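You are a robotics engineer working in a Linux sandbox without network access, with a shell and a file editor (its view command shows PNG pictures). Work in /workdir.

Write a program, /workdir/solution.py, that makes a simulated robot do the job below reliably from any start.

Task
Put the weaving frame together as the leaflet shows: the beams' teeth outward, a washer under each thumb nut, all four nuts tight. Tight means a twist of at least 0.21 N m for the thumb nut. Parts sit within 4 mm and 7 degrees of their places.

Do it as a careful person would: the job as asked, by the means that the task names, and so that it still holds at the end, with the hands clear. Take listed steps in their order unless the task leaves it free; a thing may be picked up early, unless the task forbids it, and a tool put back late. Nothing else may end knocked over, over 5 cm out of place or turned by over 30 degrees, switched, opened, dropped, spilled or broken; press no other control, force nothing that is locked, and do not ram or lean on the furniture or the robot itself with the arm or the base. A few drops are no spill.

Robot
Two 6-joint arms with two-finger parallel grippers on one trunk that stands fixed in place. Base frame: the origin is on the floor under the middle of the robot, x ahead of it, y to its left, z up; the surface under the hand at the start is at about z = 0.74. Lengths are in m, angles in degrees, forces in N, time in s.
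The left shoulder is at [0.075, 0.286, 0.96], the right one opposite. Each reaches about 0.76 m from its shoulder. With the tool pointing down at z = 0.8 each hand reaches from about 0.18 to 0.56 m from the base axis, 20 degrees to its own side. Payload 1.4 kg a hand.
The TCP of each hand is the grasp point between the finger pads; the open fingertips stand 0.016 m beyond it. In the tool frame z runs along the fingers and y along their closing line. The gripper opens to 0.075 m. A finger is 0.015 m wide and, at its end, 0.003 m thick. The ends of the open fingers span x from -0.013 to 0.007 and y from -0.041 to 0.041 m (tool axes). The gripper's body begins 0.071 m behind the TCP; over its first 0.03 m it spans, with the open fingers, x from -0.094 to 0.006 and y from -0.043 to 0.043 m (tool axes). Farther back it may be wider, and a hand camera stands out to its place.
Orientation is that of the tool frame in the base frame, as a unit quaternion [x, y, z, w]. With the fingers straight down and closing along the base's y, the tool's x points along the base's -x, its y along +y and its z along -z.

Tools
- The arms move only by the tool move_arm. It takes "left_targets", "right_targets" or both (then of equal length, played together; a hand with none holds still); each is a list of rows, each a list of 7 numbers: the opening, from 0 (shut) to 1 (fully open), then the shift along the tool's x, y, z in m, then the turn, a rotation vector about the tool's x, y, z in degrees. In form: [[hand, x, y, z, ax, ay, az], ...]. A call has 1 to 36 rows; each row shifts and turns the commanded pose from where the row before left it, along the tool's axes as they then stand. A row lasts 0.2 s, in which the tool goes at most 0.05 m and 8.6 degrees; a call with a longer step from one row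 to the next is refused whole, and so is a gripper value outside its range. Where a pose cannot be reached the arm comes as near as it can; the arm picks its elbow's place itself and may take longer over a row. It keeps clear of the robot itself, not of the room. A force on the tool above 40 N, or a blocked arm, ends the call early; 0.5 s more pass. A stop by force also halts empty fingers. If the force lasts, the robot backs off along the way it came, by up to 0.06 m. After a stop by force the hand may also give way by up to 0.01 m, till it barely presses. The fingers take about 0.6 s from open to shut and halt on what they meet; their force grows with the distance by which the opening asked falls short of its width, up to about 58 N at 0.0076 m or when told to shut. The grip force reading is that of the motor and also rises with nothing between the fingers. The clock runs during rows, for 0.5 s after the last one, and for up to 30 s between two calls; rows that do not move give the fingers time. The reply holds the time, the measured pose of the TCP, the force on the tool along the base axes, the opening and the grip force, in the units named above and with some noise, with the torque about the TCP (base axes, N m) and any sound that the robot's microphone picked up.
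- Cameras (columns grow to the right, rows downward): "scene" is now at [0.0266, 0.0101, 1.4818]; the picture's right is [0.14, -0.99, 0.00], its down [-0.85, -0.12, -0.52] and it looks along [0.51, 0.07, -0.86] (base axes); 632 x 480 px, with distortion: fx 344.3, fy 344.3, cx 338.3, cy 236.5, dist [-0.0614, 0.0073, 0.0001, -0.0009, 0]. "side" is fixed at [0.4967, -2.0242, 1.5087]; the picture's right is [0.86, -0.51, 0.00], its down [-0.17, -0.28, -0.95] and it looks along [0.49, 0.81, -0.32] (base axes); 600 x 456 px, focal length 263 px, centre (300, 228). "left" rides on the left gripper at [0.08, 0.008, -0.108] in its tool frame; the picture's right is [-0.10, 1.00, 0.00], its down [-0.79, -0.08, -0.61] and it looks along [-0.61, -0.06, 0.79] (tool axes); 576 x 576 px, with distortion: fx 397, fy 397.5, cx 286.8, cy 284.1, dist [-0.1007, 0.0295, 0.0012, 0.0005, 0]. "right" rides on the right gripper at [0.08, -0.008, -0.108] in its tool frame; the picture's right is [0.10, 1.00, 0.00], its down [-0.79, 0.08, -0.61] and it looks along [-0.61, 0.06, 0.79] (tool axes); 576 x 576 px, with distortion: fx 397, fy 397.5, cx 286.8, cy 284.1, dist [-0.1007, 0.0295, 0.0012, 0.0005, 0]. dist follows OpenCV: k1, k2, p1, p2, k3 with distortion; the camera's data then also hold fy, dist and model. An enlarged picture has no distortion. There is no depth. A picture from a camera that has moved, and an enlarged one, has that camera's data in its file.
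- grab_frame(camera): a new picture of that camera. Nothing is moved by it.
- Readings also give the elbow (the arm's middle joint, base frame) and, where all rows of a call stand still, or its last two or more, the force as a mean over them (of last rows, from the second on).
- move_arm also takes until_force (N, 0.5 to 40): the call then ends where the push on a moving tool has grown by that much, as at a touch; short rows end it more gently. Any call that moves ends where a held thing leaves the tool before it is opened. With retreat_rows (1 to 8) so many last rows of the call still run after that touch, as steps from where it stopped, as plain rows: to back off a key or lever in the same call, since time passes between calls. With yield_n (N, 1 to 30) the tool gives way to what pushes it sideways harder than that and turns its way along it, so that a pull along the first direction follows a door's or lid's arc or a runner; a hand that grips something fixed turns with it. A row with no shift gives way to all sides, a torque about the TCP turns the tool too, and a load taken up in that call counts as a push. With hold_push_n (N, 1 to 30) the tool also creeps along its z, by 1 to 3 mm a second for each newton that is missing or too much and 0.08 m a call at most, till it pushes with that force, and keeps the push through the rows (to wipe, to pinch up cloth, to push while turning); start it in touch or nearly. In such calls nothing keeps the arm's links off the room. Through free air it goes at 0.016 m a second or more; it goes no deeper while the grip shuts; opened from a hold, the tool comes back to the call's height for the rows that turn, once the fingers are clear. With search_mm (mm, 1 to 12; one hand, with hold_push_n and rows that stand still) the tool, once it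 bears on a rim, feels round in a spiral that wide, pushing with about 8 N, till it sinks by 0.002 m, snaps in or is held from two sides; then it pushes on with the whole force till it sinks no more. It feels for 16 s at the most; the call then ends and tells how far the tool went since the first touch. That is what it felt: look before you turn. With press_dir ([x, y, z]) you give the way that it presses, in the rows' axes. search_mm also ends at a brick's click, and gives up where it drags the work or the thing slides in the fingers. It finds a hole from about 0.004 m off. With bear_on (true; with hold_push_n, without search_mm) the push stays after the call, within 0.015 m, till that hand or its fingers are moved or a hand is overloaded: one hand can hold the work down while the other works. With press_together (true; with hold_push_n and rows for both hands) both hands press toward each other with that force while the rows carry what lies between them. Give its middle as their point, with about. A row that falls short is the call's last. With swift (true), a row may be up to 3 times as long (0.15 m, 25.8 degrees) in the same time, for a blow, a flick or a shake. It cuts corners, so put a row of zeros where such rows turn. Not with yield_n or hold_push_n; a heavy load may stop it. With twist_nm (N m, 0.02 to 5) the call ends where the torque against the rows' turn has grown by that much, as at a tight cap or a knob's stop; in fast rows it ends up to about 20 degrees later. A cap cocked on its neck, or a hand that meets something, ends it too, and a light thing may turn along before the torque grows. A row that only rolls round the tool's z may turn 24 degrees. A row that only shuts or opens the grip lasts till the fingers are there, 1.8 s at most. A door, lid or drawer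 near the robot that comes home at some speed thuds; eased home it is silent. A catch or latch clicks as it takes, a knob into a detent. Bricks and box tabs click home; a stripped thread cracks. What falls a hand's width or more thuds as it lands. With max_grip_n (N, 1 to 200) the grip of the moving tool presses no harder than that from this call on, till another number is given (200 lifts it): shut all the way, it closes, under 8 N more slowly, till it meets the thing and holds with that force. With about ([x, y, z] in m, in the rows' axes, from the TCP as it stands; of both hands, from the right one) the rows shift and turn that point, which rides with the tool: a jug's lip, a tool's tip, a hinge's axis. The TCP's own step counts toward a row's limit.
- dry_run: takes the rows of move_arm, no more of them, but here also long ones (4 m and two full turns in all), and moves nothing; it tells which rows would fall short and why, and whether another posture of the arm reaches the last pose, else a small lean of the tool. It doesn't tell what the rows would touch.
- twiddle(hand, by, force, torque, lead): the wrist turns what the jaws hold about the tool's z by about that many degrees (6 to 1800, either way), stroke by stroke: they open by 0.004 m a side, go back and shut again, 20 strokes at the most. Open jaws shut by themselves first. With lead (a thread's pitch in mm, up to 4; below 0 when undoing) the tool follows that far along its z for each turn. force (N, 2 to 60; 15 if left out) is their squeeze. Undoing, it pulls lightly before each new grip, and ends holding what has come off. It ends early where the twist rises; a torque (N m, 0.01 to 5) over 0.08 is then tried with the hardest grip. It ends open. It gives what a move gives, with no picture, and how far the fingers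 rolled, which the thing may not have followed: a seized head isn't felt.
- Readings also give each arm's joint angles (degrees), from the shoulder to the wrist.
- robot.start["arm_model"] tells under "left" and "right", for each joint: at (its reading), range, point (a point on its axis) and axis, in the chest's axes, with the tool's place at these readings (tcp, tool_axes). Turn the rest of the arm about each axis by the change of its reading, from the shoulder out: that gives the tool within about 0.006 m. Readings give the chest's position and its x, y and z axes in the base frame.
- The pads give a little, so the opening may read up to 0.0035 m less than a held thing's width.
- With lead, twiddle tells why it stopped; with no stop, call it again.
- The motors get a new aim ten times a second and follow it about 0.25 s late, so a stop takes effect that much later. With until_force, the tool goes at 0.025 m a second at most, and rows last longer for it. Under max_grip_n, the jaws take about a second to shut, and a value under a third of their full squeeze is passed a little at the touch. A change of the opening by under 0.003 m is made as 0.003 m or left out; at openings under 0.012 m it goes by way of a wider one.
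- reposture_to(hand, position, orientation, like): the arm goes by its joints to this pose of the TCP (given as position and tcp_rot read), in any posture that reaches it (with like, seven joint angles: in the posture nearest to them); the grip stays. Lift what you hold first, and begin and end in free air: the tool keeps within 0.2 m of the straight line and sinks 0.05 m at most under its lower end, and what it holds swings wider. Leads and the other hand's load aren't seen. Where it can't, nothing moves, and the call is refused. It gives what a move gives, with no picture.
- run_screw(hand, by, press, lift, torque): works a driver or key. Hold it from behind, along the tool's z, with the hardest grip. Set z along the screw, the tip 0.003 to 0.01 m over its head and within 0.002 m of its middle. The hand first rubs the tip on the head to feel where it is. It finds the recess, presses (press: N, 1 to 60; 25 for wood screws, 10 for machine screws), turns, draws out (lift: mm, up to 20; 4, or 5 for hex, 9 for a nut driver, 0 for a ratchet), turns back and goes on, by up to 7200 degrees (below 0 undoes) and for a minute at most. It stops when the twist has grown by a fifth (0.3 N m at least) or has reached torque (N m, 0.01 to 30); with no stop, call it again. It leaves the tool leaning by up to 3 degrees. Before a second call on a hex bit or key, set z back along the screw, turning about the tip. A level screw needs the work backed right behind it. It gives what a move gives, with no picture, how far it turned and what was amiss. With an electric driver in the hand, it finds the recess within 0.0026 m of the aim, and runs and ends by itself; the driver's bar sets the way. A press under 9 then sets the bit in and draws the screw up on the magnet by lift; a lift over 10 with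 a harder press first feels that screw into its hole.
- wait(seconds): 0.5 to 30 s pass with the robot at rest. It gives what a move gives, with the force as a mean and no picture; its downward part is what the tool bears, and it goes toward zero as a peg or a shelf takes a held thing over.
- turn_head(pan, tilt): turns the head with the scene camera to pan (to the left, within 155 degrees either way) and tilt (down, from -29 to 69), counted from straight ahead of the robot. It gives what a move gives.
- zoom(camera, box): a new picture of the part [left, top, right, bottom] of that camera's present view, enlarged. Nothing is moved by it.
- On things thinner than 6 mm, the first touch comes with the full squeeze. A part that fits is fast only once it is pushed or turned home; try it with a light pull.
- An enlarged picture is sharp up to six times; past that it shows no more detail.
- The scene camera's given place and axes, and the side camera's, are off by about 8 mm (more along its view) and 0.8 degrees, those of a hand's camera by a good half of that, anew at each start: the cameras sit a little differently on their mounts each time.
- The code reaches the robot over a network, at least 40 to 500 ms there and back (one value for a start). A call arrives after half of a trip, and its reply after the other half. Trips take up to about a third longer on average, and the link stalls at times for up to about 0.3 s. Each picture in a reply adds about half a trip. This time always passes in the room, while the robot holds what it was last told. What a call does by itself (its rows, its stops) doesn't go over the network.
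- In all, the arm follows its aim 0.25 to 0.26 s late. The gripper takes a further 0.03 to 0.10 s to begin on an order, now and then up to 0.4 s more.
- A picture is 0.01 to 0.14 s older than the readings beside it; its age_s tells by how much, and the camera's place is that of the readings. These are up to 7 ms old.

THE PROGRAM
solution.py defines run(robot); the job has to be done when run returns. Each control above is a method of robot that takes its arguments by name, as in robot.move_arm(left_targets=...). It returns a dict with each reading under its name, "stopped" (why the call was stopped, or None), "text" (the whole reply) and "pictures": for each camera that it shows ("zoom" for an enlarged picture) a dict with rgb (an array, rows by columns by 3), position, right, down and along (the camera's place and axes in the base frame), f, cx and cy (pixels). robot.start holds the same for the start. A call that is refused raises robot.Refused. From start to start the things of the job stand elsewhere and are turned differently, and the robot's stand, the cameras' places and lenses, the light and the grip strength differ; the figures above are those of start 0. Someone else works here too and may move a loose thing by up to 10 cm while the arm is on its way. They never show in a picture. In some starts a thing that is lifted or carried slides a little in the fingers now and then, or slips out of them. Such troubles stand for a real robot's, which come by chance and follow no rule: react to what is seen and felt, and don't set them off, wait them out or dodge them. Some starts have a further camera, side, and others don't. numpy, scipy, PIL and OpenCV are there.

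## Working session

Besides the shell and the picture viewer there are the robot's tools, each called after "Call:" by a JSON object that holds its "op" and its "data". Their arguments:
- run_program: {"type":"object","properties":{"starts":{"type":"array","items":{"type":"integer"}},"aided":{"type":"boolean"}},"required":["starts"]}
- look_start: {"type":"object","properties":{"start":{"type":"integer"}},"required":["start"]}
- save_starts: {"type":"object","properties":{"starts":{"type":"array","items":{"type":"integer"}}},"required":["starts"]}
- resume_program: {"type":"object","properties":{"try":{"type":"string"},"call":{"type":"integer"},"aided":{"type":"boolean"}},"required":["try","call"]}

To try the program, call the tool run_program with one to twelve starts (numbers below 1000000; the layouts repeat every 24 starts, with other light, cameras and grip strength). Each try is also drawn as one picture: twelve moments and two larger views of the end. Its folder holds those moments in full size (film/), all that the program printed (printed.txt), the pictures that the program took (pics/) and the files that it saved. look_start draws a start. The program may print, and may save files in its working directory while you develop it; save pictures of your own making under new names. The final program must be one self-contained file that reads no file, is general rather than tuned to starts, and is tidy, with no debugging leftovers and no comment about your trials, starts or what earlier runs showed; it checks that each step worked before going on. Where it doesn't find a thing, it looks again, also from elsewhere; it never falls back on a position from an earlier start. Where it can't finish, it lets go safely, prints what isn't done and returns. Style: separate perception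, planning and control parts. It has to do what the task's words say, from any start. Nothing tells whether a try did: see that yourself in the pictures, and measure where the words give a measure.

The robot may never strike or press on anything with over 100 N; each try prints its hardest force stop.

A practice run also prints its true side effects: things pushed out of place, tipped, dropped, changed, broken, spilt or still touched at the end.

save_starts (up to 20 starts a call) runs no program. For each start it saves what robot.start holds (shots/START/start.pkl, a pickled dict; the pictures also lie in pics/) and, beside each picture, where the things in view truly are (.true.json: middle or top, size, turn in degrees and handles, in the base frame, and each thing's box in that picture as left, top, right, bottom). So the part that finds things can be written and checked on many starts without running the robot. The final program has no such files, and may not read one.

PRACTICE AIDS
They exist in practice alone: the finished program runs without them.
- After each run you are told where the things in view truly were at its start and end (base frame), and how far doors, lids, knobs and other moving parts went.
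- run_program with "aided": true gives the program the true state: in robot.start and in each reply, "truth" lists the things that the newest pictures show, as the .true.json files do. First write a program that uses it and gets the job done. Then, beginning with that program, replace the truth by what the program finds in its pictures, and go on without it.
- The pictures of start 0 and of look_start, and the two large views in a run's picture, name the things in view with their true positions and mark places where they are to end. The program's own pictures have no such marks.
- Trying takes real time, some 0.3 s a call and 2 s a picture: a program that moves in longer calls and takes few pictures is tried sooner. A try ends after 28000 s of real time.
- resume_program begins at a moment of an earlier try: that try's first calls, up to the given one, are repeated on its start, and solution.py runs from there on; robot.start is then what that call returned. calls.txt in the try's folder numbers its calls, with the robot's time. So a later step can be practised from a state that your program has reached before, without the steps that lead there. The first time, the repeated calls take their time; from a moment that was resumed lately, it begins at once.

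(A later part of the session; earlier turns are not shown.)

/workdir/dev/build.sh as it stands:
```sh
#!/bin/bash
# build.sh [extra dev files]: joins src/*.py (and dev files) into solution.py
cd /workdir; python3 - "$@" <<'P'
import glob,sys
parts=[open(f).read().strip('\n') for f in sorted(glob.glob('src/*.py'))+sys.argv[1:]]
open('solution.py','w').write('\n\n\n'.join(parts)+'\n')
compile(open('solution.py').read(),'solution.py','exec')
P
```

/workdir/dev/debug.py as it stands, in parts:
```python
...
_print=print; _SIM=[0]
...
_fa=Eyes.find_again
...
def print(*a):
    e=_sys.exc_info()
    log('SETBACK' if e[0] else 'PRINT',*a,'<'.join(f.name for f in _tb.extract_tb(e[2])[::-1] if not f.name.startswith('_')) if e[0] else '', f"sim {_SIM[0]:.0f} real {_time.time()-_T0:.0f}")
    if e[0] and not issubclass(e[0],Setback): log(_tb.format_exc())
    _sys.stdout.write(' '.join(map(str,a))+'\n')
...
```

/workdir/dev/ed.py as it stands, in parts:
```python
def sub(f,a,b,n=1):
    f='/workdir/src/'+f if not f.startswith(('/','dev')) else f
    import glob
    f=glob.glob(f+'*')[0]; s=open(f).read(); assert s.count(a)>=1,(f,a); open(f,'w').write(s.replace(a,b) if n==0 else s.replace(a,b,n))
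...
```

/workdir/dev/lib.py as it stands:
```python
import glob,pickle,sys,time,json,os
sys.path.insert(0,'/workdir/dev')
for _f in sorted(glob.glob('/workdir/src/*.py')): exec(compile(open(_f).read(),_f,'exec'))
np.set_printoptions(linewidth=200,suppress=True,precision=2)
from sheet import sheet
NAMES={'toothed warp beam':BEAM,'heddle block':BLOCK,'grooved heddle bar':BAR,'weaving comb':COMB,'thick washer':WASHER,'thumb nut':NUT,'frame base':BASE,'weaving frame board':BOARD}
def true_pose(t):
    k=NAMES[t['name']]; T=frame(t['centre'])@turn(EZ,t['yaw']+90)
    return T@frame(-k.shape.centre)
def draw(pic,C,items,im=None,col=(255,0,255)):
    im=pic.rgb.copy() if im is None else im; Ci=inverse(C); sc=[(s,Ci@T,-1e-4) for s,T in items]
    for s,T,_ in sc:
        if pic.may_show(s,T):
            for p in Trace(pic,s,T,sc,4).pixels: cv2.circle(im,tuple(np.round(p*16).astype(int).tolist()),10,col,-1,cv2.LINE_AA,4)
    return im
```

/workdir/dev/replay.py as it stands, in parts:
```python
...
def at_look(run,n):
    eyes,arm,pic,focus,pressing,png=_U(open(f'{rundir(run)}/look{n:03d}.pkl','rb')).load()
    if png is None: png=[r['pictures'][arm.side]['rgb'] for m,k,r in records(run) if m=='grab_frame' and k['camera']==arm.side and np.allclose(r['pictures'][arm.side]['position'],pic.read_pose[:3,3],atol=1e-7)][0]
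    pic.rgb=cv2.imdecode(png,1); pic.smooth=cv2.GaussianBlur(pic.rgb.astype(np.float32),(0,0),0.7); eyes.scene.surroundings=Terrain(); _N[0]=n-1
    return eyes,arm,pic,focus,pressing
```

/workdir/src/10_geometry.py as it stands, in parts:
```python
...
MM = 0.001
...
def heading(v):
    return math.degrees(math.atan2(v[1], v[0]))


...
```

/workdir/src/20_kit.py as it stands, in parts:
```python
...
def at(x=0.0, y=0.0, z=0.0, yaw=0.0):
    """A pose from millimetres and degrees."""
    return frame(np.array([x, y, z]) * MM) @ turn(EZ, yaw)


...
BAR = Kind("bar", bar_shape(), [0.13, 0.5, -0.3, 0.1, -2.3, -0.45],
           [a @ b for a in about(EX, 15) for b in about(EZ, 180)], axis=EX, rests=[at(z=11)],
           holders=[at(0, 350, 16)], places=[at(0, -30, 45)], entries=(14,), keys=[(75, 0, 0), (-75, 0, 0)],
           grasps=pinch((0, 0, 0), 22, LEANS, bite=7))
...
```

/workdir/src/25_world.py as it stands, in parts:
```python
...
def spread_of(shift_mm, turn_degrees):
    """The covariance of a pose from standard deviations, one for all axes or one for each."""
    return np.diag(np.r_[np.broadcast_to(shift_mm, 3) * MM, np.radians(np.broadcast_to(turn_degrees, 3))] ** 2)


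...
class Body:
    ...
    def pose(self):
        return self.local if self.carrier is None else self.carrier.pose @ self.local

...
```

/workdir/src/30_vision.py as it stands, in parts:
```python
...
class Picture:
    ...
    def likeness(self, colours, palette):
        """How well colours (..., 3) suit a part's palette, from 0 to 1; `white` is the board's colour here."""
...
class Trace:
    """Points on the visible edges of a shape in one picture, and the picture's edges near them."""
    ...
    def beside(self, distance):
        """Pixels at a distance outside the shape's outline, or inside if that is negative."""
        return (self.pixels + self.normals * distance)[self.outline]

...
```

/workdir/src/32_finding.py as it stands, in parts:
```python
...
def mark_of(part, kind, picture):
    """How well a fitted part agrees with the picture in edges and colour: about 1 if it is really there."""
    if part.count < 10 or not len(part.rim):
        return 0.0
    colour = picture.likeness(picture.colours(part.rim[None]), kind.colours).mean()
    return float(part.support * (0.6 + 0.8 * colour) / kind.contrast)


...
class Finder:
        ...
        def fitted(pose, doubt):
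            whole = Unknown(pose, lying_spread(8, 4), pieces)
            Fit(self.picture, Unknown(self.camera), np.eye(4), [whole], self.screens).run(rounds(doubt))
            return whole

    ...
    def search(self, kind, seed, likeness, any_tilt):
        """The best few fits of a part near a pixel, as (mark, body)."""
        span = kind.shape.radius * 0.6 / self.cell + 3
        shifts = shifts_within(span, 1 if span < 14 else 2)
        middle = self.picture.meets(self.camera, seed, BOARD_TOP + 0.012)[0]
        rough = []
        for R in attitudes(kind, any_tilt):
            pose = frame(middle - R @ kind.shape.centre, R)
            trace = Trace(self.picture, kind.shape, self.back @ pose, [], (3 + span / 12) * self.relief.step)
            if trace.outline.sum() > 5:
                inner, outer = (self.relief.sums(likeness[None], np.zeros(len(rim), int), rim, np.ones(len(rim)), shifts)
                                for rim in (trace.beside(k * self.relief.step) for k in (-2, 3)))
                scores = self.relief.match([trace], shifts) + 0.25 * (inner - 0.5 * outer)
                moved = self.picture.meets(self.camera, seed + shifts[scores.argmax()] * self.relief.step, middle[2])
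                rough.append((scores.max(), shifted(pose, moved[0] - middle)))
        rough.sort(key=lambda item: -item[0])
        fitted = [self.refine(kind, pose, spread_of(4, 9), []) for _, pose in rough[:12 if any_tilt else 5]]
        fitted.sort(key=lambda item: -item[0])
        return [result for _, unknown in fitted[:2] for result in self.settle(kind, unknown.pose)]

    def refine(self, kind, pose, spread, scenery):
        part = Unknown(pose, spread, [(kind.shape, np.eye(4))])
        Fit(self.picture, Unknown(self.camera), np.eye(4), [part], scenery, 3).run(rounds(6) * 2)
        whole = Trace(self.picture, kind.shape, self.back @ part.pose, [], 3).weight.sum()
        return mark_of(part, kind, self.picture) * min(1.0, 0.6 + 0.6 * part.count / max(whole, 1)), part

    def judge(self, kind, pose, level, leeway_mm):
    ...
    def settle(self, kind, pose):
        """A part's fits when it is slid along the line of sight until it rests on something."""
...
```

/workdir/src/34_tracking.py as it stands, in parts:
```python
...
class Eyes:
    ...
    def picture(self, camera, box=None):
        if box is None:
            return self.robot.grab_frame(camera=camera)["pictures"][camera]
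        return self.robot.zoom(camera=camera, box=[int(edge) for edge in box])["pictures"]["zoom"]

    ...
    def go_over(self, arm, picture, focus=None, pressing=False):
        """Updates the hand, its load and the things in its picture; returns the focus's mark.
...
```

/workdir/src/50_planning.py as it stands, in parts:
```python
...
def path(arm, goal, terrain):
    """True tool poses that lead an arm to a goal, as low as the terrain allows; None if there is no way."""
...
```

```bash
cd /workdir; cat src/67_screwing.py src/70_job.py; cat dev/t9.py dev/all7 dev/debug.py
```

```text
# ======================================================================================
# Control: screwing the nuts down
# ======================================================================================
class Screwing:
    """Runs one nut down its stud and tightens it, with the other hand holding the base."""
    TWIST = 0.36       # N m, on top of what is read while the nut runs freely
    STIFFNESS = 0.025  # N m per degree, once it is seated
    PITCH = 1 * MM
    MOST_TURNS = 14
    LEANING = 8 * MM   # how far the holding hand aims below the base's top
    OPEN, SHUT = NUT.widths[0] + 9 * MM, NUT.widths[0] - 5 * MM

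    def __init__(self, hands, nut):
        self.hands, self.scene, self.eyes, self.nut = hands, hands.scene, hands.eyes, nut
        self.plan = Turning(self.scene, hands.arms, nut)
        if not np.isfinite(self.plan.cost):
            raise Setback("a nut cannot be reached for turning")
        self.arm, self.helper = self.plan.arm, self.plan.arm.partner
        self.height = nut.local[2, 3] - NUT.places[nut.place][2, 3]
        self.turned = 0.0

    def run(self):
        self.hold_base()
        self.approach()
        self.run_down()
        self.tighten()
        self.arm.glide(self.tool_at(self.angle(), 0.012))
        self.measure()
        self.arm.glide(shifted(self.arm.pose, EZ * 0.02))
        self.helper.glide(shifted(self.helper.pose, EZ * 0.04))
        if self.height > 1.5 * MM:
            raise Setback("a nut has stuck above its washer")
        self.nut.tight = True

    def tool_at(self, angle, lift=0.0):
        """The turning hand's pose at an angle of its stroke."""
        stud = self.scene.place_pose(NUT, self.nut.place)
        return shifted(stud @ turn(EZ, -angle) @ self.plan.grasp, EZ * (self.height + lift))

    def arc(self, start, end, degrees, lift=0.0):
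        """The rows for a part of the stroke."""
        angles = np.linspace(start, end, int(abs(end - start) / degrees) + 2)[1:]
        return self.arm.rows([self.tool_at(angle, lift) for angle in angles], 0.03, degrees * 1.05)

    def angle(self):
        """How far along its stroke the turning hand is."""
        middle = self.plan.span / 2
        return middle + wrapped(heading(self.tool_at(middle)[:3, 1]) - heading(self.arm.pose[:3, 1]))

    def holding_pose(self, height):
        return shifted(self.scene.base.pose @ self.plan.hold, EZ * height)

    def hold_base(self):
        self.helper.grip = 0.0
        self.hands.bring(self.helper, self.holding_pose(0.035))
        self.eyes.look(self.helper, self.scene.base)
        self.helper.glide(self.holding_pose(5 * MM), 2 * MM)
        self.helper.press(self.holding_pose(-self.LEANING), 0.003)

    def approach(self):
        self.arm.grip = self.OPEN
        self.arm.travel(self.tool_at(0, 0.03), self.scene.terrain())
        if not self.measure():
            self.nut.set_loose()
            raise Setback("the nut does not show on its stud")
        self.arm.glide(self.tool_at(0, 0.012), 2 * MM)
        self.arm.glide(self.tool_at(0), 1.5 * MM, 0.006)
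        self.measure()

    def measure(self):
        """Looks how high the nut stands on its stud; returns whether it shows."""
        nut = self.nut
        nut.spread = spread_of((0.3, 0.3, 1), (0.5, 0.5, 6))
        if self.eyes.look(self.arm, nut) < STILL_THERE:
            return False
        seen = inverse(NUT.places[nut.place]) @ nut.local
        sight = apply(inverse(nut.pose), (self.arm.pose @ self.arm.mount)[:3, 3]) @ seen[:3, :3].T
        self.height = seen[2, 3] - sight[2] * (seen[:2, 3] @ sight[:2]) / (sight[:2] @ sight[:2])
        nut.local = NUT.places[nut.place] @ at(z=self.height / MM, yaw=heading(seen[:3, 0]))
        return True

    def count(self, degrees):
        """Takes note of a turn of the nut, after which its flats lie along the fingers."""
        self.turned += max(degrees, 30)
        if self.turned > self.MOST_TURNS * 360:
            raise Setback("a nut does not come tight")
        self.height = max(self.height - degrees / 360 * self.PITCH, 0)
        flats = heading(self.plan.grasp[:3, 1]) - heading(NUT.grasps[0][:3, 1]) - self.angle()
        self.nut.local = NUT.places[self.nut.place] @ at(z=self.height / MM, yaw=flats)

    def go_back(self):
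        """Brings the open fingers to the start of a stroke."""
        arm = self.arm
        if arm.stopped:
            self.helper.press(self.holding_pose(-self.LEANING), 0.004)
        if arm.grip < self.OPEN or self.angle() > 5:
            arm.play([arm.grip_row(self.OPEN)] + self.arc(self.angle(), 0, 24.1), 0.55, swift=True)
        if gap(arm.pose, self.tool_at(0))[0] > 2 * MM:
            arm.glide(self.tool_at(0), 2 * MM)

    def run_down(self):
        """Quick strokes, until the nut is about half a turn from its seat."""
        arm, span = self.arm, self.plan.span
        while (strokes := int(min((self.height / self.PITCH - 0.3) * 360, 600) // span)) > 0:
            self.go_back()
            rows = []
            for _ in range(strokes):
                rows += [arm.grip_row(self.SHUT)] + self.arc(0, span, 24.1, -0.7 * MM)
                rows += [arm.grip_row(self.OPEN)] + self.arc(span, 0, 24.1)
            arm.play(rows, 0.55, swift=True, twist_nm=self.TWIST)
            if arm.stopped:
                arm.grip = self.SHUT
                return
            self.count(strokes * span)
            self.measure()

    def tighten(self):
        """Turns the nut on in steps and feels the twist after each, until that is high enough."""
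        arm, span, twists = self.arm, self.plan.span, []
        missing, nearly = self.TWIST, 0
        while missing > 0 and nearly < 5:   # a weak grip slips over the nut's corners just short of the full twist
            self.go_back()
            arm.set_grip(0, 200)
            if not -4.5 * MM < arm.opening - NUT.widths[0] < 2.5 * MM:
                raise Setback("the fingers did not close on the nut")
            angle = 0.0
            while angle < span and missing > 0 and not arm.stopped:
                ahead = min(angle + np.clip(missing / self.STIFFNESS, 3, 15), span)
                arm.play(self.arc(angle, ahead, 8.1, -0.7 * MM), 0)
                twists.append(arm.twist)
                missing = self.TWIST + np.clip(np.median(twists[:7]), 0.03, 0.2) - arm.twist
                angle, nearly = ahead, nearly + (missing < 0.08)
            self.count(angle)
        arm.set_grip(self.OPEN)
# ======================================================================================
# The job
# ======================================================================================
class Job:
    """Works through the leaflet's steps; after a setback it starts again from what it then sees."""
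    MOST_SETBACKS = 16
    MOST_STALLS = 6    # setbacks in a row with nothing done between them
    MOST_MOVES = 12    # for one place

    def __init__(self, robot):
        self.robot, self.scene = robot, Scene()
        self.arms = [Arm(robot, side) for side in ("left", "right")]
        self.arms[0].partner, self.arms[1].partner = self.arms[::-1]
        self.eyes = Eyes(robot, self.scene)
        self.hands = Hands(self.scene, self.arms, self.eyes)
        self.calibrated = False

    def to_do(self):
        """What is left, in the leaflet's order: a kind for each vacant place, and each nut that is not tight."""
        left = []
        for kind in STEPS:
            left += [kind] * len(self.scene.vacant(kind))
            left += [nut for nut in self.scene.seated(NUT) if kind is NUT and not nut.tight]
        return left

    def look_over(self):
        """Takes the hands out of the way and finds everything afresh."""
        self.hands.clear()
        if self.scene.board is None:
            self.eyes.find_board()
            self.calibrated = False
        self.eyes.survey()
        for arm in () if self.calibrated else self.arms:
            self.hands.calibrate(arm)
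        self.calibrated = True

    def fill(self, kind):
        """Fills one of a kind's places."""
        scene, arms, vacant = self.scene, self.arms, self.scene.vacant(kind)
        if not scene.loose(kind):
            self.hands.search()
        for _ in range(self.MOST_MOVES):
            if scene.vacant(kind) != vacant:
                return
            move = (kind is BEAM and making_room(scene, arms) or next_move(scene, arms, kind)
                    or fetching(scene, arms, scene.loose(kind) + scene.loose()))
            if move is None:
                raise Setback(f"no {kind.name} can be taken to its place")
            self.hands.carry(move)
        raise Setback(f"no {kind.name} gets to its place")

    def work(self):
        """Goes on until a look over the finished frame shows nothing left to do."""
        stalls = 0
        for _ in range(self.MOST_SETBACKS):
            try:
                self.look_over()
                if not self.to_do():
                    return
                while self.to_do():
                    step = self.to_do()[0]
                    if isinstance(step, Kind):
                        self.fill(step)
                    else:
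                        Screwing(self.hands, step).run()
                    stalls = 0
            except (Setback, self.robot.Refused, ValueError, IndexError, cv2.error) as setback:
                print(f"Looking again: {setback}.")
                for arm in self.arms:
                    arm.misses.append(arm.pose)
                stalls += 1
                self.calibrated &= stalls != 3
                if stalls == self.MOST_STALLS:
                    return

    def report(self):
        left = [f"a {step.name} is not in its place" if isinstance(step, Kind) else "a nut is not tight"
                for step in self.to_do()]
        print("Not done: " + "; ".join(left) + "." if left else "The weaving frame is put together.")


def run(robot):
    job = Job(robot)
    try:
        job.work()
    finally:
        with contextlib.suppress(Setback, robot.Refused):
            job.hands.clear()
        job.report()
# t9.py [starts]: redoes the first survey of the recorded layouts and compares with the cached scenes
exec(open('/workdir/dev/t5.py').read().split("if __name__")[0])
for s in D:
    if any(a.isdigit() for a in sys.argv) and str(s) not in sys.argv: continue
    old=scene_of(s)[0]; t=time.time(); sc=setup(s)[0]; out=[]
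    for p in old.parts:
        c=[q for q in sc.parts if q.kind is p.kind]
        q=min(c,key=lambda q:np.linalg.norm(q.middle-p.middle)) if c else None
        d,a=gap(p.pose,p.kind.nearest(q.pose,p.pose)) if q else (9,0)
        if d>.0015 or a>4 or p.level!=q.level: out.append(f'{p.kind.name} {np.round(p.middle*1000)} {d*1000:.1f}/{a:.0f} {p.level}>{q and q.level}')
    print(s,len(old.parts),len(sc.parts),'base %.1f'%(gap(old.base.pose,sc.base.pose)[0]*1000),*out,'%.0fs'%(time.time()-t),flush=True)
#!/bin/bash
cd /workdir; export OMP_NUM_THREADS=1 OPENBLAS_NUM_THREADS=1; (python3 dev/t7.py 0 1 3 4 6 7 > /tmp/o1 2>&1 &  python3 dev/t7.py 8 10 26 29 33 35 > /tmp/o2 2>&1; wait); cat /tmp/o1 /tmp/o2 | sed -E 's/(be|wa|nu)[LR][0-9]+>[0-9]\([0-3]\) //g'


# ---- development only ----
import time as _time, pickle as _pickle, sys as _sys, traceback as _tb
np.set_printoptions(linewidth=200,suppress=True,precision=1)
_N=[0]; _T0=_time.time(); _ROBOT=[None]; _CALLS=[0]
_LOG=open('log.txt','w'); _REC=None if globals().get('REPLAY') else open('record.pkl','wb')
_print=print; _SIM=[0]
def log(*a): _print(f'[{_CALLS[0]}]',*a,file=_LOG,flush=True)
def _record(n,k,r):
    if _REC is None: return
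    if isinstance(r,dict): r=dict(r,pictures={c:dict(p,rgb=cv2.imencode('.png',np.asarray(p['rgb'],np.uint8),[cv2.IMWRITE_PNG_COMPRESSION,1])[1]) for c,p in (r.get('pictures') or {}).items()})
    _pickle.dump((n,k,r),_REC); _REC.flush()
class _P(_pickle.Pickler):
    def persistent_id(s,o):
        if isinstance(o,Proxy): return 'robot'
        if isinstance(o,Kind): return o.name.upper()
        if isinstance(o,type) and globals().get(o.__name__) is o: return o.__name__
class _PL(_P):
    def persistent_id(s,o):
        if isinstance(o,np.ndarray) and o.nbytes>500000 and o.ndim>1: return 'None'
        return _P.persistent_id(s,o)
class _U(_pickle.Unpickler):
    def persistent_load(s,i): return _ROBOT[0] if i=='robot' else None if i=='None' else globals()[i]
def snapshot(o):
    if _REC is None: return
    for a in o.arms: a.view=None
    with open(f'snap{_CALLS[0]:04d}.pkl','wb') as f: _P(f).dump((_N[0],o))
def restore(path):
    _N[0],o=_U(open(path,'rb')).load(); _CALLS[0]=int(path[-8:-4]); o.arms[0].partner,o.arms[1].partner=o.arms[::-1]; return o
_NAMES={'toothed warp beam':'beam','heddle block':'block','grooved heddle bar':'bar','weaving comb':'comb','thick washer':'washer','thumb nut':'nut','frame base':'base','weaving frame board':'board'}
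class Proxy:
    def __init__(s,r): s._r=r; s.start=r.start; s.Refused=r.Refused; s.last=None; _ROBOT[0]=s; _record('start',{},r.start)
    def __getattr__(s,n):
        f=getattr(s._r,n)
        def g(**k):
            try: r=f(**k)
            except s.Refused as e:
                log('REFUSED',n,e); _record(n,k,str(e)); raise
            _CALLS[0]+=1; s.last=r; _record(n,k,r); _SIM[0]=r.get('time_s',_SIM[0])
            if r.get('stopped'): log('STOP',n,r['stopped'])
            for l in r.get('text','').split('\n'):
                if any(w in l for w in('sound','heard','thud','click','crack')): log('SOUND',l)
            return r
        return g
_go=Eyes.go_over
def _go2(self,arm,picture,focus=None,pressing=False):
    t=_time.time(); pre=arm.calibration.estimate()[0]; fp=None if focus is None else focus.local
    m=None; _LAST[:]=0,0,0,0
    if _REC is not None:
        with open(f'look{_N[0]+1:03d}.pkl','wb') as f: _PL(f).dump((self,arm,picture,focus,pressing,cv2.imencode('.png',picture.rgb,[cv2.IMWRITE_PNG_COMPRESSION,1])[1]))
    try:
        m=_go(self,arm,picture,focus,pressing); return m
    finally:
        st=step_between(pre,arm.pose); _N[0]+=1; txt=''
        if focus is not None:
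            d=step_between(fp,focus.local); txt=f'm {m if m is None else round(m,2)} d {np.linalg.norm(d[:3])*1000:.1f}/{np.degrees(np.linalg.norm(d[3:])):.1f}'
            if focus.carrier is not None and focus.kind.places:
                pl=min(range(len(focus.kind.places)),key=lambda i:np.linalg.norm(self.scene.place_pose(focus.kind,i)[:3,3]-focus.pose[:3,3]))
                g=focus.kind.nearest(self.scene.place_pose(focus.kind,pl),focus.pose); e=step_between(g,focus.pose)
                if np.linalg.norm(e[:2])<.01: txt+=f' P {e[:3]*1000} {np.degrees(np.linalg.norm(e[3:])):.1f}'
        log(f'{arm.side[0]}{_N[0]}{"z"*int(picture.focal[0]>500)} {_LAST[0]:.2f}/{_LAST[1]:.0f} b{_LAST[2]:.1f}/{_LAST[3]:.0f} t {np.linalg.norm(st[:3])*1000:.1f}/{np.degrees(np.linalg.norm(st[3:])):.1f}',txt)
        C=arm.pose@arm.mount; Ci=inverse(C); sc=self.scene
        bodies=[sc.board,sc.base]+sc.parts; scen=[(b.kind.shape,Ci@b.pose,-1e-4) for b in bodies]+[(arm.shape,inverse(arm.mount),.8e-3)]
        im=picture.rgb.copy()
        for b,(s_,T,_) in zip(bodies,scen):
            if picture.may_show(s_,T):
                for p in Trace(picture,s_,T,scen,5).pixels: cv2.circle(im,tuple(np.round(p*16).astype(int).tolist()),12,(0,255,0) if b is focus else (255,0,255),-1,cv2.LINE_AA,4)
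        for p in picture.project(apply(inverse(arm.mount),np.concatenate([s.corners for s in arm.shape.solids[:2]]))): cv2.circle(im,tuple(np.round(p*16).astype(int).tolist()),24,(0,255,255),-1,cv2.LINE_AA,4)
        cv2.imwrite(f'look{_N[0]:03d}.jpg',im[...,::-1])
Eyes.go_over=_go2
_LAST=[0,0,0,0]; _run=Fit.run
def _run2(self,s):
    r=_run(self,s)
    if len(self.things)>1 and self.viewer.support>_LAST[0]: _LAST[:]=self.viewer.support,self.viewer.count,self.things[1].presence,self.things[1].count
    return r
Fit.run=_run2
_carry=Hands.carry
def _carry2(self,m):
    snapshot(self)
    if isinstance(m,Slide):
        log('SLIDE',m.arm.side,m.part.kind.name,m.part.middle*1000,'by',m.shift*1000,'lean %.0f'%angle_between((m.part.pose@m.hook)[:3,2],-EZ)); _carry(self,m); log('slid to',m.part.middle*1000,m.part.level); return
    T=m.part.pose@m.grasp
    log('MOVE',m.arm.side,m.part.kind.name,'from',m.part.middle*1000,'cost %.1f'%m.cost,'lean %.0f'%angle_between(T[:3,2],-EZ),'w',m.width,'to',m.place if m.stopover is None else (m.stopover[:3,3]*1000,round(heading(m.stopover[:3,0])),round(angle_between(m.stopover[:3,2],EZ))),f't={_time.time()-_T0:.0f}')
    return _carry(self,m)
Hands.carry=_carry2
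_survey=Eyes.survey
def _survey2(self):
    t=_time.time(); _survey(self)
    log('SURVEY %.0fs'%(_time.time()-t),'base',self.scene.base.pose[:2,3]*1000,'; '.join(f"{p.kind.name}{'' if p.level else '~'} {np.round(p.middle*1000).astype(int)}" for p in self.scene.loose()),'seated',len(self.scene.seated()))
    h=self.scene.terrain().heights; cv2.imwrite('terrain.png',np.clip((h[::-1,::-1]-.73)*2000,0,255).astype(np.uint8))
Eyes.survey=_survey2
_play=Arm.play
def _play2(self,rows,trust,**k):
    _play(self,rows,trust,**k)
    if _sys._getframe(1).f_code.co_name=='tighten' and self.twist>.15: log('T',self.twist,self.opening)
    if 'twist_nm' in k:
        r=self.robot.last; s=self.side; log(f"S {len(rows)} {'swift' if k.get('swift') else ''} o{r[s+'_opening']*1000:.1f} T{r[s+'_wrist_torque'][2]} F{np.array(r[s+'_contact_force'])} H{r[self.partner.side+'_contact_force'][2]} t{r['time_s']:.0f}/{_time.time()-_T0:.0f}")
Arm.play=_play2
_srun=Screwing.run
def _srun2(self):
    snapshot(self.hands); p=self.plan; log('SCREW',self.nut.place,p.arm.side,p.span,'lean %.0f'%angle_between(p.grasp[:3,2],-EZ),'hold',p.hold[:3,3]*1000,'cost %.1f'%p.cost); return _srun(self)
Screwing.run=_srun2
_fa=Eyes.find_again
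def _fa2(self,arm,part):
    t=_time.time(); a=part.pose; ok=_fa(self,arm,part); log(ok,'FOUND AGAIN %.0f/%.0f'%(gap(a,part.kind.nearest(part.pose,a))[0]*1000,gap(a,part.kind.nearest(part.pose,a))[1]),part.level,'%.0fs'%(_time.time()-t))
    return ok
Eyes.find_again=_fa2
def print(*a):
    e=_sys.exc_info()
    log('SETBACK' if e[0] else 'PRINT',*a,'<'.join(f.name for f in _tb.extract_tb(e[2])[::-1] if not f.name.startswith('_')) if e[0] else '', f"sim {_SIM[0]:.0f} real {_time.time()-_T0:.0f}")
    if e[0] and not issubclass(e[0],Setback): log(_tb.format_exc())
    _sys.stdout.write(' '.join(map(str,a))+'\n')
_realrun=run
def run(robot):
    robot=Proxy(robot)
    if robot.start['time_s']==0: return _realrun(robot)
    path=open('/workdir/dev/resume.txt').read().strip(); h=restore(path); open('first.txt','w').write(str(_CALLS[0]))
    for a in h.arms:
        old=a.reading; a.note(robot.start); log('resync',gap(old,a.reading))
        if gap(old,a.reading)[0]>.003: a.aim=a.reading
    j=Job.__new__(Job); j.robot,j.scene,j.arms,j.eyes,j.hands,j.calibrated=robot,h.scene,h.arms,h.eyes,h,True
    lo=j.look_over
    def once(): j.look_over=lo
    j.look_over=once; j.work(); h.clear(); j.report()
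```

```bash
cd /workdir; cat dev/ed.py; cat > /tmp/e1.py <<'E'
import sys; sys.path.insert(0,'/workdir/dev')
from ed import *
sub('32','''        fitted.sort(key=lambda item: -item[0])
        return [result for _, unknown in fitted[:2] for result in self.settle(kind, unknown.pose)]
''','''        if kind is BAR:   # its edges hardly tell where it is along its length, but its colour does
            slides = [[part.pose @ at(x) for x in range(-72, 73, 3)] for _, part in fitted[:3]]
            fitted += [self.refine(kind, max(poses, key=self.filling), spread_of(4, 9), []) for poses in slides]
        fitted.sort(key=lambda item: -item[0])
        return [result for _, unknown in fitted[:2] for result in self.settle(kind, unknown.pose)]

    def flanks(self, pose):
        """How much of the bar's colour shows just inside its outline, and just outside, if it is at some pose."""
        T = self.back @ pose
        trace = Trace(self.picture, BAR.shape, T, self.screens + [(BAR.shape, T, -0.1 * MM)], 3)
        weights = trace.weight[trace.outline]
        if not len(weights):
            return 0.0, 0.0
        colours = self.picture.colours(np.array([trace.beside(-2.5), trace.beside(3)]))
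        return self.picture.likeness(colours, BAR.colours) @ weights / weights.sum()

    def filling(self, pose):
        return np.subtract(*self.flanks(pose))
''')
sub('32','''        return mark_of(part, kind, self.picture) * min(1.0, 0.6 + 0.6 * part.count / max(whole, 1)), part
''','''        spill = self.flanks(part.pose)[1] if kind is BAR else 0.0
        return mark_of(part, kind, self.picture) * min(1.0, 0.6 + 0.6 * part.count / max(whole, 1)) * (1 - spill), part
''')
E
python3 /tmp/e1.py; dev/build.sh; export OMP_NUM_THREADS=1 OPENBLAS_NUM_THREADS=1; (python3 dev/t9.py 0 1 3 4 6 7 > /tmp/o1 2>&1 & python3 dev/t9.py 8 10 26 29 33 35 > /tmp/o2 2>&1; wait); cat /tmp/o1 /tmp/o2
```

```text
def sub(f,a,b,n=1):
    f='/workdir/src/'+f if not f.startswith(('/','dev')) else f
    import glob
    f=glob.glob(f+'*')[0]; s=open(f).read(); assert s.count(a)>=1,(f,a); open(f,'w').write(s.replace(a,b) if n==0 else s.replace(a,b,n))
def cut(f,a,b,new):
    """replaces from a up to (not including) b; b=None: to the end"""
    import glob
    f=glob.glob('/workdir/src/'+f+'*' if not f.startswith(('/','dev')) else f)[0]; s=open(f).read(); i=s.index(a); j=len(s) if b is None else s.index(b,i+1); open(f,'w').write(s[:i]+new+s[j:])
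0 14 14 base 0.0 5s
1 14 14 base 0.0 4s
3 14 14 base 0.0 4s
4 14 14 base 0.0 4s
6 14 14 base 0.0 3s
7 14 14 base 0.0 4s
8 14 14 base 0.0 6s
10 14 14 base 0.0 3s
26 14 14 base 0.0 4s
29 14 14 base 0.0 4s
33 14 14 base 0.0 3s
35 14 14 base 0.0 4s
```

```bash
cd /workdir; cat dev/replay.py; ls runs | tail -20; grep -n "FOUND AGAIN" runs/03*/log.txt runs/03*/*/log.txt 2>/dev/null | head -30
```

```text
# usage: exec; replay(run, upto=None) feeds a run's recorded replies to the present code (cwd /tmp/rp)
import glob,pickle,sys,os,time
REPLAY=True
os.makedirs('/tmp/rp',exist_ok=True); os.chdir('/tmp/rp')
for _f in glob.glob('look*'): os.remove(_f)
exec(open('/workdir/dev/lib.py').read())
exec(compile(open('/workdir/dev/debug.py').read(),'/workdir/dev/debug.py','exec'))
class End(BaseException): pass
def rundir(run): return glob.glob(f'/workdir/runs/{run}*')[0]
@functools.lru_cache(1)
def records(run):
    f=open(rundir(run)+'/record.pkl','rb'); out=[]
    while True:
        try: out.append(pickle.load(f))
        except EOFError: return out
def thaw(r): return dict(r,pictures={c:dict(p,rgb=cv2.imdecode(p['rgb'],1)) for c,p in r['pictures'].items()})
class Replay:
    class Refused(Exception): pass
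    def __init__(s,run,skip=0,upto=10**9):
        s.rec=records(run); s.start=thaw(s.rec[0][2]); s.i=0; s.upto=upto; s.arms=[]; s.moved=None
        try: first=int(open(rundir(run)+'/first.txt').read())
        except OSError: first=0
        while skip>first: s.i+=1; skip-=isinstance(s.rec[s.i][2],dict)
    def __getattr__(s,n):
        def g(**k):
            s.i+=1
            if n=='move_arm' and s.i<len(s.rec) and s.rec[s.i][0]!=n: s.i-=1; _CALLS[0]-=1; return thaw(s.moved)
            if n=='grab_frame':
                while s.i<len(s.rec) and s.rec[s.i][0]=='move_arm':
                    s.moved=s.rec[s.i][2]; s.i+=1; _CALLS[0]+=1
                    for a in s.arms: a.note(s.moved)
            if s.i<len(s.rec) and s.rec[s.i][0]=='move_arm': s.moved=s.rec[s.i][2]
            if s.i>=len(s.rec) or _CALLS[0]>=s.upto: raise End('end of record')
            m,_,r=s.rec[s.i]
            if m!=n: raise End(f'diverged at {_CALLS[0]+1}: {n} vs {m}')
            if isinstance(r,str): raise s.Refused(r)
            return thaw(r)
        return g
def at_snap(run,call,upto=10**9):
    r=Replay(run,call,upto); Proxy(r); h=restore(f'{rundir(run)}/snap{call:04d}.pkl'); r.arms=h.arms; return h
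def at_look(run,n):
    eyes,arm,pic,focus,pressing,png=_U(open(f'{rundir(run)}/look{n:03d}.pkl','rb')).load()
    if png is None: png=[r['pictures'][arm.side]['rgb'] for m,k,r in records(run) if m=='grab_frame' and k['camera']==arm.side and np.allclose(r['pictures'][arm.side]['position'],pic.read_pose[:3,3],atol=1e-7)][0]
    pic.rgb=cv2.imdecode(png,1); pic.smooth=cv2.GaussianBlur(pic.rgb.astype(np.float32),(0,0),0.7); eyes.scene.surroundings=Terrain(); _N[0]=n-1
    return eyes,arm,pic,focus,pressing
024_start0
025_start0
026_start0
027_start0
028_start0
028_start1
028_start3
028_start7
029_start0
029_start1
029_start3
029_start7
030_start24
030_start25
030_start27
030_start31
031_start28
031_start30
031_start32
031_start48
runs/030_start25/log.txt:32:[120] True FOUND AGAIN 1/0 False 0s
runs/030_start25/log.txt:34:[128] False FOUND AGAIN 0/0 False 4s
runs/030_start25/log.txt:39:[148] True FOUND AGAIN 0/0 True 3s
runs/030_start25/log.txt:41:[153] True FOUND AGAIN 5/8 True 0s
runs/030_start25/log.txt:45:[155] True FOUND AGAIN 0/0 True 0s
runs/030_start27/log.txt:33:[87] True FOUND AGAIN 0/0 True 0s
runs/030_start27/log.txt:35:[93] True FOUND AGAIN 7/12 True 0s
runs/030_start31/log.txt:60:[136] True FOUND AGAIN 0/0 False 0s
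runs/031_start28/log.txt:112:[281] False FOUND AGAIN 0/0 False 1s
runs/031_start28/log.txt:125:[310] True FOUND AGAIN 7/66 False 1s
runs/031_start28/log.txt:275:[664] True FOUND AGAIN 0/0 True 9s
runs/031_start28/log.txt:286:[687] True FOUND AGAIN 1/1 False 0s
runs/031_start30/log.txt:192:[470] True FOUND AGAIN 0/0 False 0s
runs/031_start30/log.txt:314:[795] True FOUND AGAIN 0/0 True 6s
runs/031_start32/log.txt:112:[294] True FOUND AGAIN 1/0 False 0s
runs/031_start48/log.txt:270:[668] True FOUND AGAIN 62/0 True 1s
runs/031_start48/log.txt:273:[670] False FOUND AGAIN 0/0 True 6s
```

```bash
cd /workdir; dev/all7
```

```text
0 beL0>s(8) waR0>s(12) waL28>0(4) blR31>s(4) waR35>2(5) nuR35>1(4) Tl90 Tl120 Tr120 Tr60 blR45>0(7) blR24>1(1) baL28>0(2) coR48>0(7) sim 1050s cpu 12s
1 beL10>s(9) waL35>1(6) waR20>s(11) nuR0>s(6) Tl90 Tr30 Tl120 Tr90 blL35>0(3) blR43SLIDE[-9  0] blR20SLIDE[-2 -1] blR42>1(11) baL20>0(1) coR28>s(9) coL0>0(0) sim 1078s cpu 13s
3 beL0>s(10) waL35>0(5) waR0>s(14) waL35>1(6) waR20>s(11) nuL42>1(4) nuR48>2(7) Tl90 Tr60 Tr120 Tl120 blR0>s(10) blL35>0(3) blR28SLIDE[-6 -2] blR45>s(12) blL0>1(0) baL20>0(1) coR28>s(9) coL0>0(0) sim 1125s cpu 14s
4 beL0>s(14) beR0>s(7) waR0>s(10) Tl90 Tr120 Tl120 Tr90 blR35>0(5) blR41>s(10) blL0>1(0) baL10>0(1) coR42>0(5) sim 1033s cpu 13s
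6 beL0>s(9) waL35>0(5) waR0>s(14) waL35>1(6) waR20>s(11) nuR29>1(4) nuR48>2(7) Tl90 Tr60 Tl120 Tr120 blL35>0(4) blR35>1(3) baL20>0(1) coR28>s(9) coL0>0(0) sim 1061s cpu 12s
7 beL10>s(16) beL10>s(9) waL35>0(5) waR0>s(14) waL35>1(6) waR20>s(11) nuL42>1(4) nuR48>2(7) Tl90 Tl120 Tr120 Tr60 blR45>s(26) blR35>0(9) coR28>s(4) blR38>s(19) blR35>1(6) baL20>0(1) coL45>0(5) sim 1114s cpu 16s
8 beL10>s(7) blR4>s(4) nuR6>2(5) Tl120 Tr60 Tr120 Tl120 blL0>0(0) blR35>1(7) baL0>0(0) coR0>s(6) coL0>0(0) sim 985s cpu 14s
10 beL42>0(6) beL0>s(8) waR0>s(12) waL28>0(4) nuL42>0(5) Tr60 Tl120 Tr120 Tl90 blR45>0(5) blR24>1(1) baL28>0(3) coR42>0(4) sim 996s cpu 10s
26 beL10>s(7) waL35>0(5) nuR42>0(4) Tr120 Tr120 Tl120 Tl120 blR24>0(1) blR0>1(0) baL10>0(0) coR20>0(1) sim 918s cpu 9s
29 beL0>s(8) waR0>s(9) Tl120 Tl120 Tr120 Tr60 blL35>0(3) blR35>1(3) baL0>0(0) coR20>s(7) coL0>0(0) sim 1030s cpu 11s
33 blR12>s(2) beL10>s(7) waR0>s(12) waL28>0(4) waR35>2(5) nuR35>1(4) nuR42>2(4) Tl90 Tr120 Tl120 Tr60 blR45>0(7) blR24>1(1) baL20>0(2) coR48>0(7) sim 1023s cpu 13s
35 beL35>0(4) beL0>s(7) waR0>s(11) Tr120 Tl90 Tr90 Tl120 blR35>0(3) blR24>1(1) baL20>0(1) coR28>0(3) sim 966s cpu 10s
```

```bash
cd /workdir; sed -n 264,280p runs/031_start48/log.txt | cut -c1-200; cat > /tmp/a.py <<'E'
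exec(open('/workdir/dev/replay.py').read())
for n in (206,207):
    eyes,arm,pic,focus,pr=at_look('031_start48',n)
    print_=_print
    m=eyes.go_over(arm,pic,focus,pr); a=focus.pose; t=time.time()
    ok=_fa(eyes,arm,focus)
    _print(n,focus.kind.name,m,ok,a[:3,3]*1000,focus.pose[:3,3]*1000,heading(focus.pose[:3,0]),focus.level,time.time()-t)
E
python3 /tmp/a.py
```

```text
[657] r202 0.56/831 b0.8/653 t 0.7/0.0 m 1.0 d 0.1/0.1 P [ 0.3 -0.3 15.5] 0.3
[659] r203 0.53/800 b0.8/640 t 0.4/0.1 m 0.98 d 0.0/0.1 P [ 0.3 -0.1  6.1] 0.2
[661] r204 0.51/778 b0.7/630 t 0.4/0.1 m 1.01 d 0.1/0.1 P [ 0.2  0.6 -0.4] 0.3
[664] r205 0.64/910 b0.9/640 t 0.5/0.1 m 1.18 d 0.5/0.3
[664] MOVE left bar from [574.  478.  759.7] cost 2.0 lean 28 w 0.022 to 0 t=2564
[668] l206 0.60/315 b0.0/0 t 1.3/0.1 m 0.59 d 7.9/0.2
[668] True FOUND AGAIN 62/0 True 1s
[668] MOVE left bar from [522.5 431.6 759.7] cost 1.8 lean 20 w 0.022 to 0 t=2575
[670] l207 0.51/374 b0.0/0 t 0.7/0.2 m 0.45 d 0.7/0.3
[670] False FOUND AGAIN 0/0 True 6s
[672] l208 0.45/370 b0.0/0 t 0.7/0.1 m 0.36 d 0.0/0.0
[672] SETBACK Looking again: the bar has gone from under the hand. take<carry<fill<work sim 1253 real 2588
[681] SURVEY 5s base [515.   63.4] comb [ 613 -297  789]; bar [572 479 760] seated 12
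[681] MOVE left bar from [572.4 479.3 759.7] cost 2.0 lean 28 w 0.022 to 0 t=2598
[683] l209 0.64/311 b0.0/0 t 0.6/0.1 m 0.73 d 0.9/0.1
[685] l210 0.64/343 b0.0/0 t 0.4/0.1 m 0.75 d 1.6/0.0
[688] l211 0.58/318 b0.0/0 t 1.2/0.0 m 0.72 d 0.3/0.1
206 bar 0.5915916603611084 True [567.  474.4 759.7] [573.3 480.5 759.5] 43.78298227666321 True 5.022826194763184
207 bar 0.45007687944590424 True [522.5 430.9 759.7] [572.5 479.2 759.7] 43.70736185063956 True 0.6598057746887207
```

```bash
cd /workdir; dev/build.sh dev/debug.py; python3 -c "
import ast;ast.parse(open('solution.py').read());print('ok')"; df -h /workdir | tail -1; du -sh runs
```

```text
ok
/dev/vda        252G  8.3G   73G  11% /
6.6G	runs
```

Call:
{"op": "run_program", "data": {"starts": [56,26,29,33]}}

```text
start 56: the program ran to its end; ended at 1713 s after 851 calls; force stops 0; side effects: none; picture: runs/032_start56/film.png
truly, at the start (base frame, m): toothed warp beam middle [0.41, 0.37, 0.767], turned -90.0 degrees; heddle block middle [0.279, -0.014, 0.772], turned 53.0 degrees; toothed warp beam middle [0.41, 0.44, 0.767], turned -90.0 degrees; heddle block middle [0.467, -0.123, 0.767], turned -9.0 degrees; grooved heddle bar middle [0.401, 0.55, 0.76], turned 93.0 degrees; weaving comb middle [0.52, -0.19, 0.789], turned -90.0 degrees; thick washer middle [0.445, -0.03, 0.759], turned -90.0 degrees; thick washer middle [0.445, -0.085, 0.759], turned -90.0 degrees; thick washer middle [0.444, -0.143, 0.759], turned -85.0 degrees; thick washer middle [0.445, -0.195, 0.759], turned -90.0 degrees; thumb nut middle [0.268, -0.095, 0.756], turned 78.0 degrees; thumb nut middle [0.329, -0.259, 0.751], turned -6.0 degrees; thumb nut middle [0.402, -0.174, 0.756], turned 91.0 degrees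; thumb nut middle [0.285, -0.162, 0.756], turned 26.0 degrees; frame base middle [0.42, 0.17, 0.776], turned -90.0 degrees; weaving frame board middle [0.41, 0.17, 0.754], turned -90.0 degrees
truly, at the end (base frame, m): toothed warp beam middle [0.415, 0.284, 0.777], turned 92.0 degrees; heddle block middle [0.496, 0.142, 0.78], turned 92.0 degrees; toothed warp beam middle [0.424, 0.055, 0.777], turned -88.0 degrees; heddle block middle [0.346, 0.136, 0.78], turned -88.0 degrees; grooved heddle bar middle [0.42, 0.138, 0.794], turned 92.0 degrees; weaving comb middle [0.419, 0.209, 0.791], turned 92.0 degrees; thick washer middle [0.491, 0.282, 0.787], turned -27.0 degrees; thick washer middle [0.497, 0.062, 0.787], turned -132.0 degrees; thumb nut middle [0.491, 0.282, 0.796], turned 123.0 degrees; thumb nut middle [0.341, 0.277, 0.796], turned 124.0 degrees; thumb nut middle [0.348, 0.057, 0.796], turned -5.0 degrees; thumb nut middle [0.498, 0.062, 0.796], turned 66.0 degrees
Looking again: the washer is not in the fingers as it was.
Looking again: the block is not in the fingers as it was.
Looking again: the block is not in the fingers as it was.
Looking again: the bar is not in the fingers as it was.
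The weaving frame is put together.

start 26: the program ran to its end; ended at 1076 s after 605 calls; force stops 0; side effects: none; picture: runs/032_start26/film.png
truly, at the start (base frame, m): toothed warp beam middle [0.41, 0.22, 0.767], turned -90.0 degrees; heddle block middle [0.509, -0.391, 0.772], turned -5.0 degrees; toothed warp beam middle [0.41, 0.29, 0.767], turned -90.0 degrees; heddle block middle [0.428, -0.384, 0.772], turned -87.0 degrees; grooved heddle bar middle [0.384, 0.42, 0.76], turned -95.0 degrees; weaving comb middle [0.52, -0.34, 0.789], turned -90.0 degrees; thick washer middle [0.445, -0.18, 0.759], turned -90.0 degrees; thick washer middle [0.445, -0.235, 0.759], turned -90.0 degrees; thick washer middle [0.445, -0.29, 0.759], turned -90.0 degrees; thick washer middle [0.445, -0.345, 0.759], turned -90.0 degrees; thumb nut middle [0.375, -0.189, 0.756], turned -169.0 degrees; thumb nut middle [0.406, -0.142, 0.756], turned 0.0 degrees; thumb nut middle [0.284, -0.29, 0.756], turned -98.0 degrees; thumb nut middle [0.303, -0.368, 0.756], turned 2.0 degrees; frame base middle [0.42, 0.02, 0.776], turned -90.0 degrees; weaving frame board middle [0.41, 0.02, 0.754], turned -90.0 degrees
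truly, at the end (base frame, m): toothed warp beam middle [0.414, -0.096, 0.777], turned -91.0 degrees; heddle block middle [0.341, -0.01, 0.78], turned 89.0 degrees; toothed warp beam middle [0.419, 0.134, 0.777], turned 89.0 degrees; heddle block middle [0.491, -0.012, 0.78], turned -91.0 degrees; grooved heddle bar middle [0.416, -0.011, 0.794], turned -91.0 degrees; weaving comb middle [0.417, 0.059, 0.791], turned -91.0 degrees; thick washer middle [0.494, 0.128, 0.787], turned -160.0 degrees; thick washer middle [0.489, -0.092, 0.787], turned -45.0 degrees; thick washer middle [0.339, -0.089, 0.787], turned 103.0 degrees; thumb nut middle [0.49, -0.092, 0.796], turned 149.0 degrees; thumb nut middle [0.494, 0.128, 0.796], turned 10.0 degrees; thumb nut middle [0.344, 0.13, 0.796], turned -168.0 degrees; thumb nut middle [0.34, -0.09, 0.796], turned 172.0 degrees
Looking again: the base is not where it was.
The weaving frame is put together.

start 29: the program ran to its end; ended at 1295 s after 720 calls; force stops 0; side effects: none; picture: runs/032_start29/film.png
truly, at the start (base frame, m): toothed warp beam middle [0.46, 0.37, 0.767], turned -90.0 degrees; heddle block middle [0.564, 0.009, 0.772], turned 174.0 degrees; toothed warp beam middle [0.46, 0.44, 0.767], turned -90.0 degrees; heddle block middle [0.392, -0.208, 0.772], turned 7.0 degrees; grooved heddle bar middle [0.391, 0.583, 0.76], turned -34.0 degrees; weaving comb middle [0.57, -0.19, 0.789], turned -90.0 degrees; thick washer middle [0.495, -0.03, 0.759], turned -90.0 degrees; thick washer middle [0.495, -0.085, 0.759], turned -90.0 degrees; thick washer middle [0.495, -0.14, 0.759], turned -90.0 degrees; thick washer middle [0.495, -0.195, 0.759], turned -90.0 degrees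; thumb nut middle [0.333, 0.009, 0.756], turned 157.0 degrees; thumb nut middle [0.367, -0.05, 0.756], turned -13.0 degrees; thumb nut middle [0.448, -0.149, 0.756], turned -169.0 degrees; thumb nut middle [0.346, -0.119, 0.756], turned -160.0 degrees; frame base middle [0.47, 0.17, 0.776], turned -90.0 degrees; weaving frame board middle [0.46, 0.17, 0.754], turned -90.0 degrees
truly, at the end (base frame, m): toothed warp beam middle [0.47, 0.287, 0.777], turned 90.0 degrees; heddle block middle [0.546, 0.143, 0.78], turned 89.0 degrees; toothed warp beam middle [0.471, 0.058, 0.777], turned -90.0 degrees; heddle block middle [0.396, 0.142, 0.78], turned 90.0 degrees; grooved heddle bar middle [0.471, 0.143, 0.794], turned -90.0 degrees; weaving comb middle [0.471, 0.213, 0.791], turned -90.0 degrees; thick washer middle [0.397, 0.062, 0.787], turned 120.0 degrees; thumb nut middle [0.546, 0.283, 0.796], turned 88.0 degrees; thumb nut middle [0.396, 0.282, 0.796], turned 29.0 degrees; thumb nut middle [0.397, 0.062, 0.796], turned 105.0 degrees; thumb nut middle [0.547, 0.063, 0.796], turned 147.0 degrees
The weaving frame is put together.

start 33: the program ran to its end; ended at 1355 s after 695 calls; force stops 0; side effects: none; picture: runs/032_start33/film.png
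truly, at the start (base frame, m): toothed warp beam middle [0.51, 0.27, 0.767], turned -90.0 degrees; heddle block middle [0.494, -0.088, 0.772], turned 7.0 degrees; toothed warp beam middle [0.51, 0.34, 0.767], turned -90.0 degrees; heddle block middle [0.417, -0.254, 0.772], turned 9.0 degrees; grooved heddle bar middle [0.458, 0.48, 0.76], turned 2.0 degrees; weaving comb middle [0.62, -0.29, 0.789], turned -90.0 degrees; thick washer middle [0.545, -0.13, 0.759], turned -90.0 degrees; thick washer middle [0.545, -0.185, 0.759], turned -90.0 degrees; thick washer middle [0.545, -0.24, 0.759], turned -90.0 degrees; thick washer middle [0.545, -0.295, 0.759], turned -90.0 degrees; thumb nut middle [0.461, -0.146, 0.756], turned 79.0 degrees; thumb nut middle [0.513, -0.343, 0.756], turned -29.0 degrees; thumb nut middle [0.401, -0.194, 0.756], turned 34.0 degrees; thumb nut middle [0.382, -0.337, 0.756], turned -156.0 degrees; frame base middle [0.52, 0.07, 0.776], turned -90.0 degrees; weaving frame board middle [0.51, 0.07, 0.754], turned -90.0 degrees
truly, at the end (base frame, m): toothed warp beam middle [0.523, 0.182, 0.777], turned 87.0 degrees; heddle block middle [0.591, 0.033, 0.78], turned 87.0 degrees; toothed warp beam middle [0.513, -0.048, 0.777], turned -93.0 degrees; heddle block middle [0.441, 0.041, 0.78], turned -93.0 degrees; grooved heddle bar middle [0.515, 0.038, 0.794], turned -93.0 degrees; weaving comb middle [0.52, 0.107, 0.791], turned -92.0 degrees; thick washer middle [0.597, 0.173, 0.787], turned 119.0 degrees; thick washer middle [0.588, -0.046, 0.787], turned -123.0 degrees; thick washer middle [0.439, -0.04, 0.787], turned -65.0 degrees; thumb nut middle [0.588, -0.047, 0.796], turned 65.0 degrees; thumb nut middle [0.448, 0.18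, 0.796], turned -85.0 degrees; thumb nut middle [0.598, 0.173, 0.796], turned 111.0 degrees; thumb nut middle [0.438, -0.04, 0.796], turned -153.0 degrees
Looking again: the right hand's picture does not match the scene.
Looking again: the base is not where it was.
The weaving frame is put together.
```

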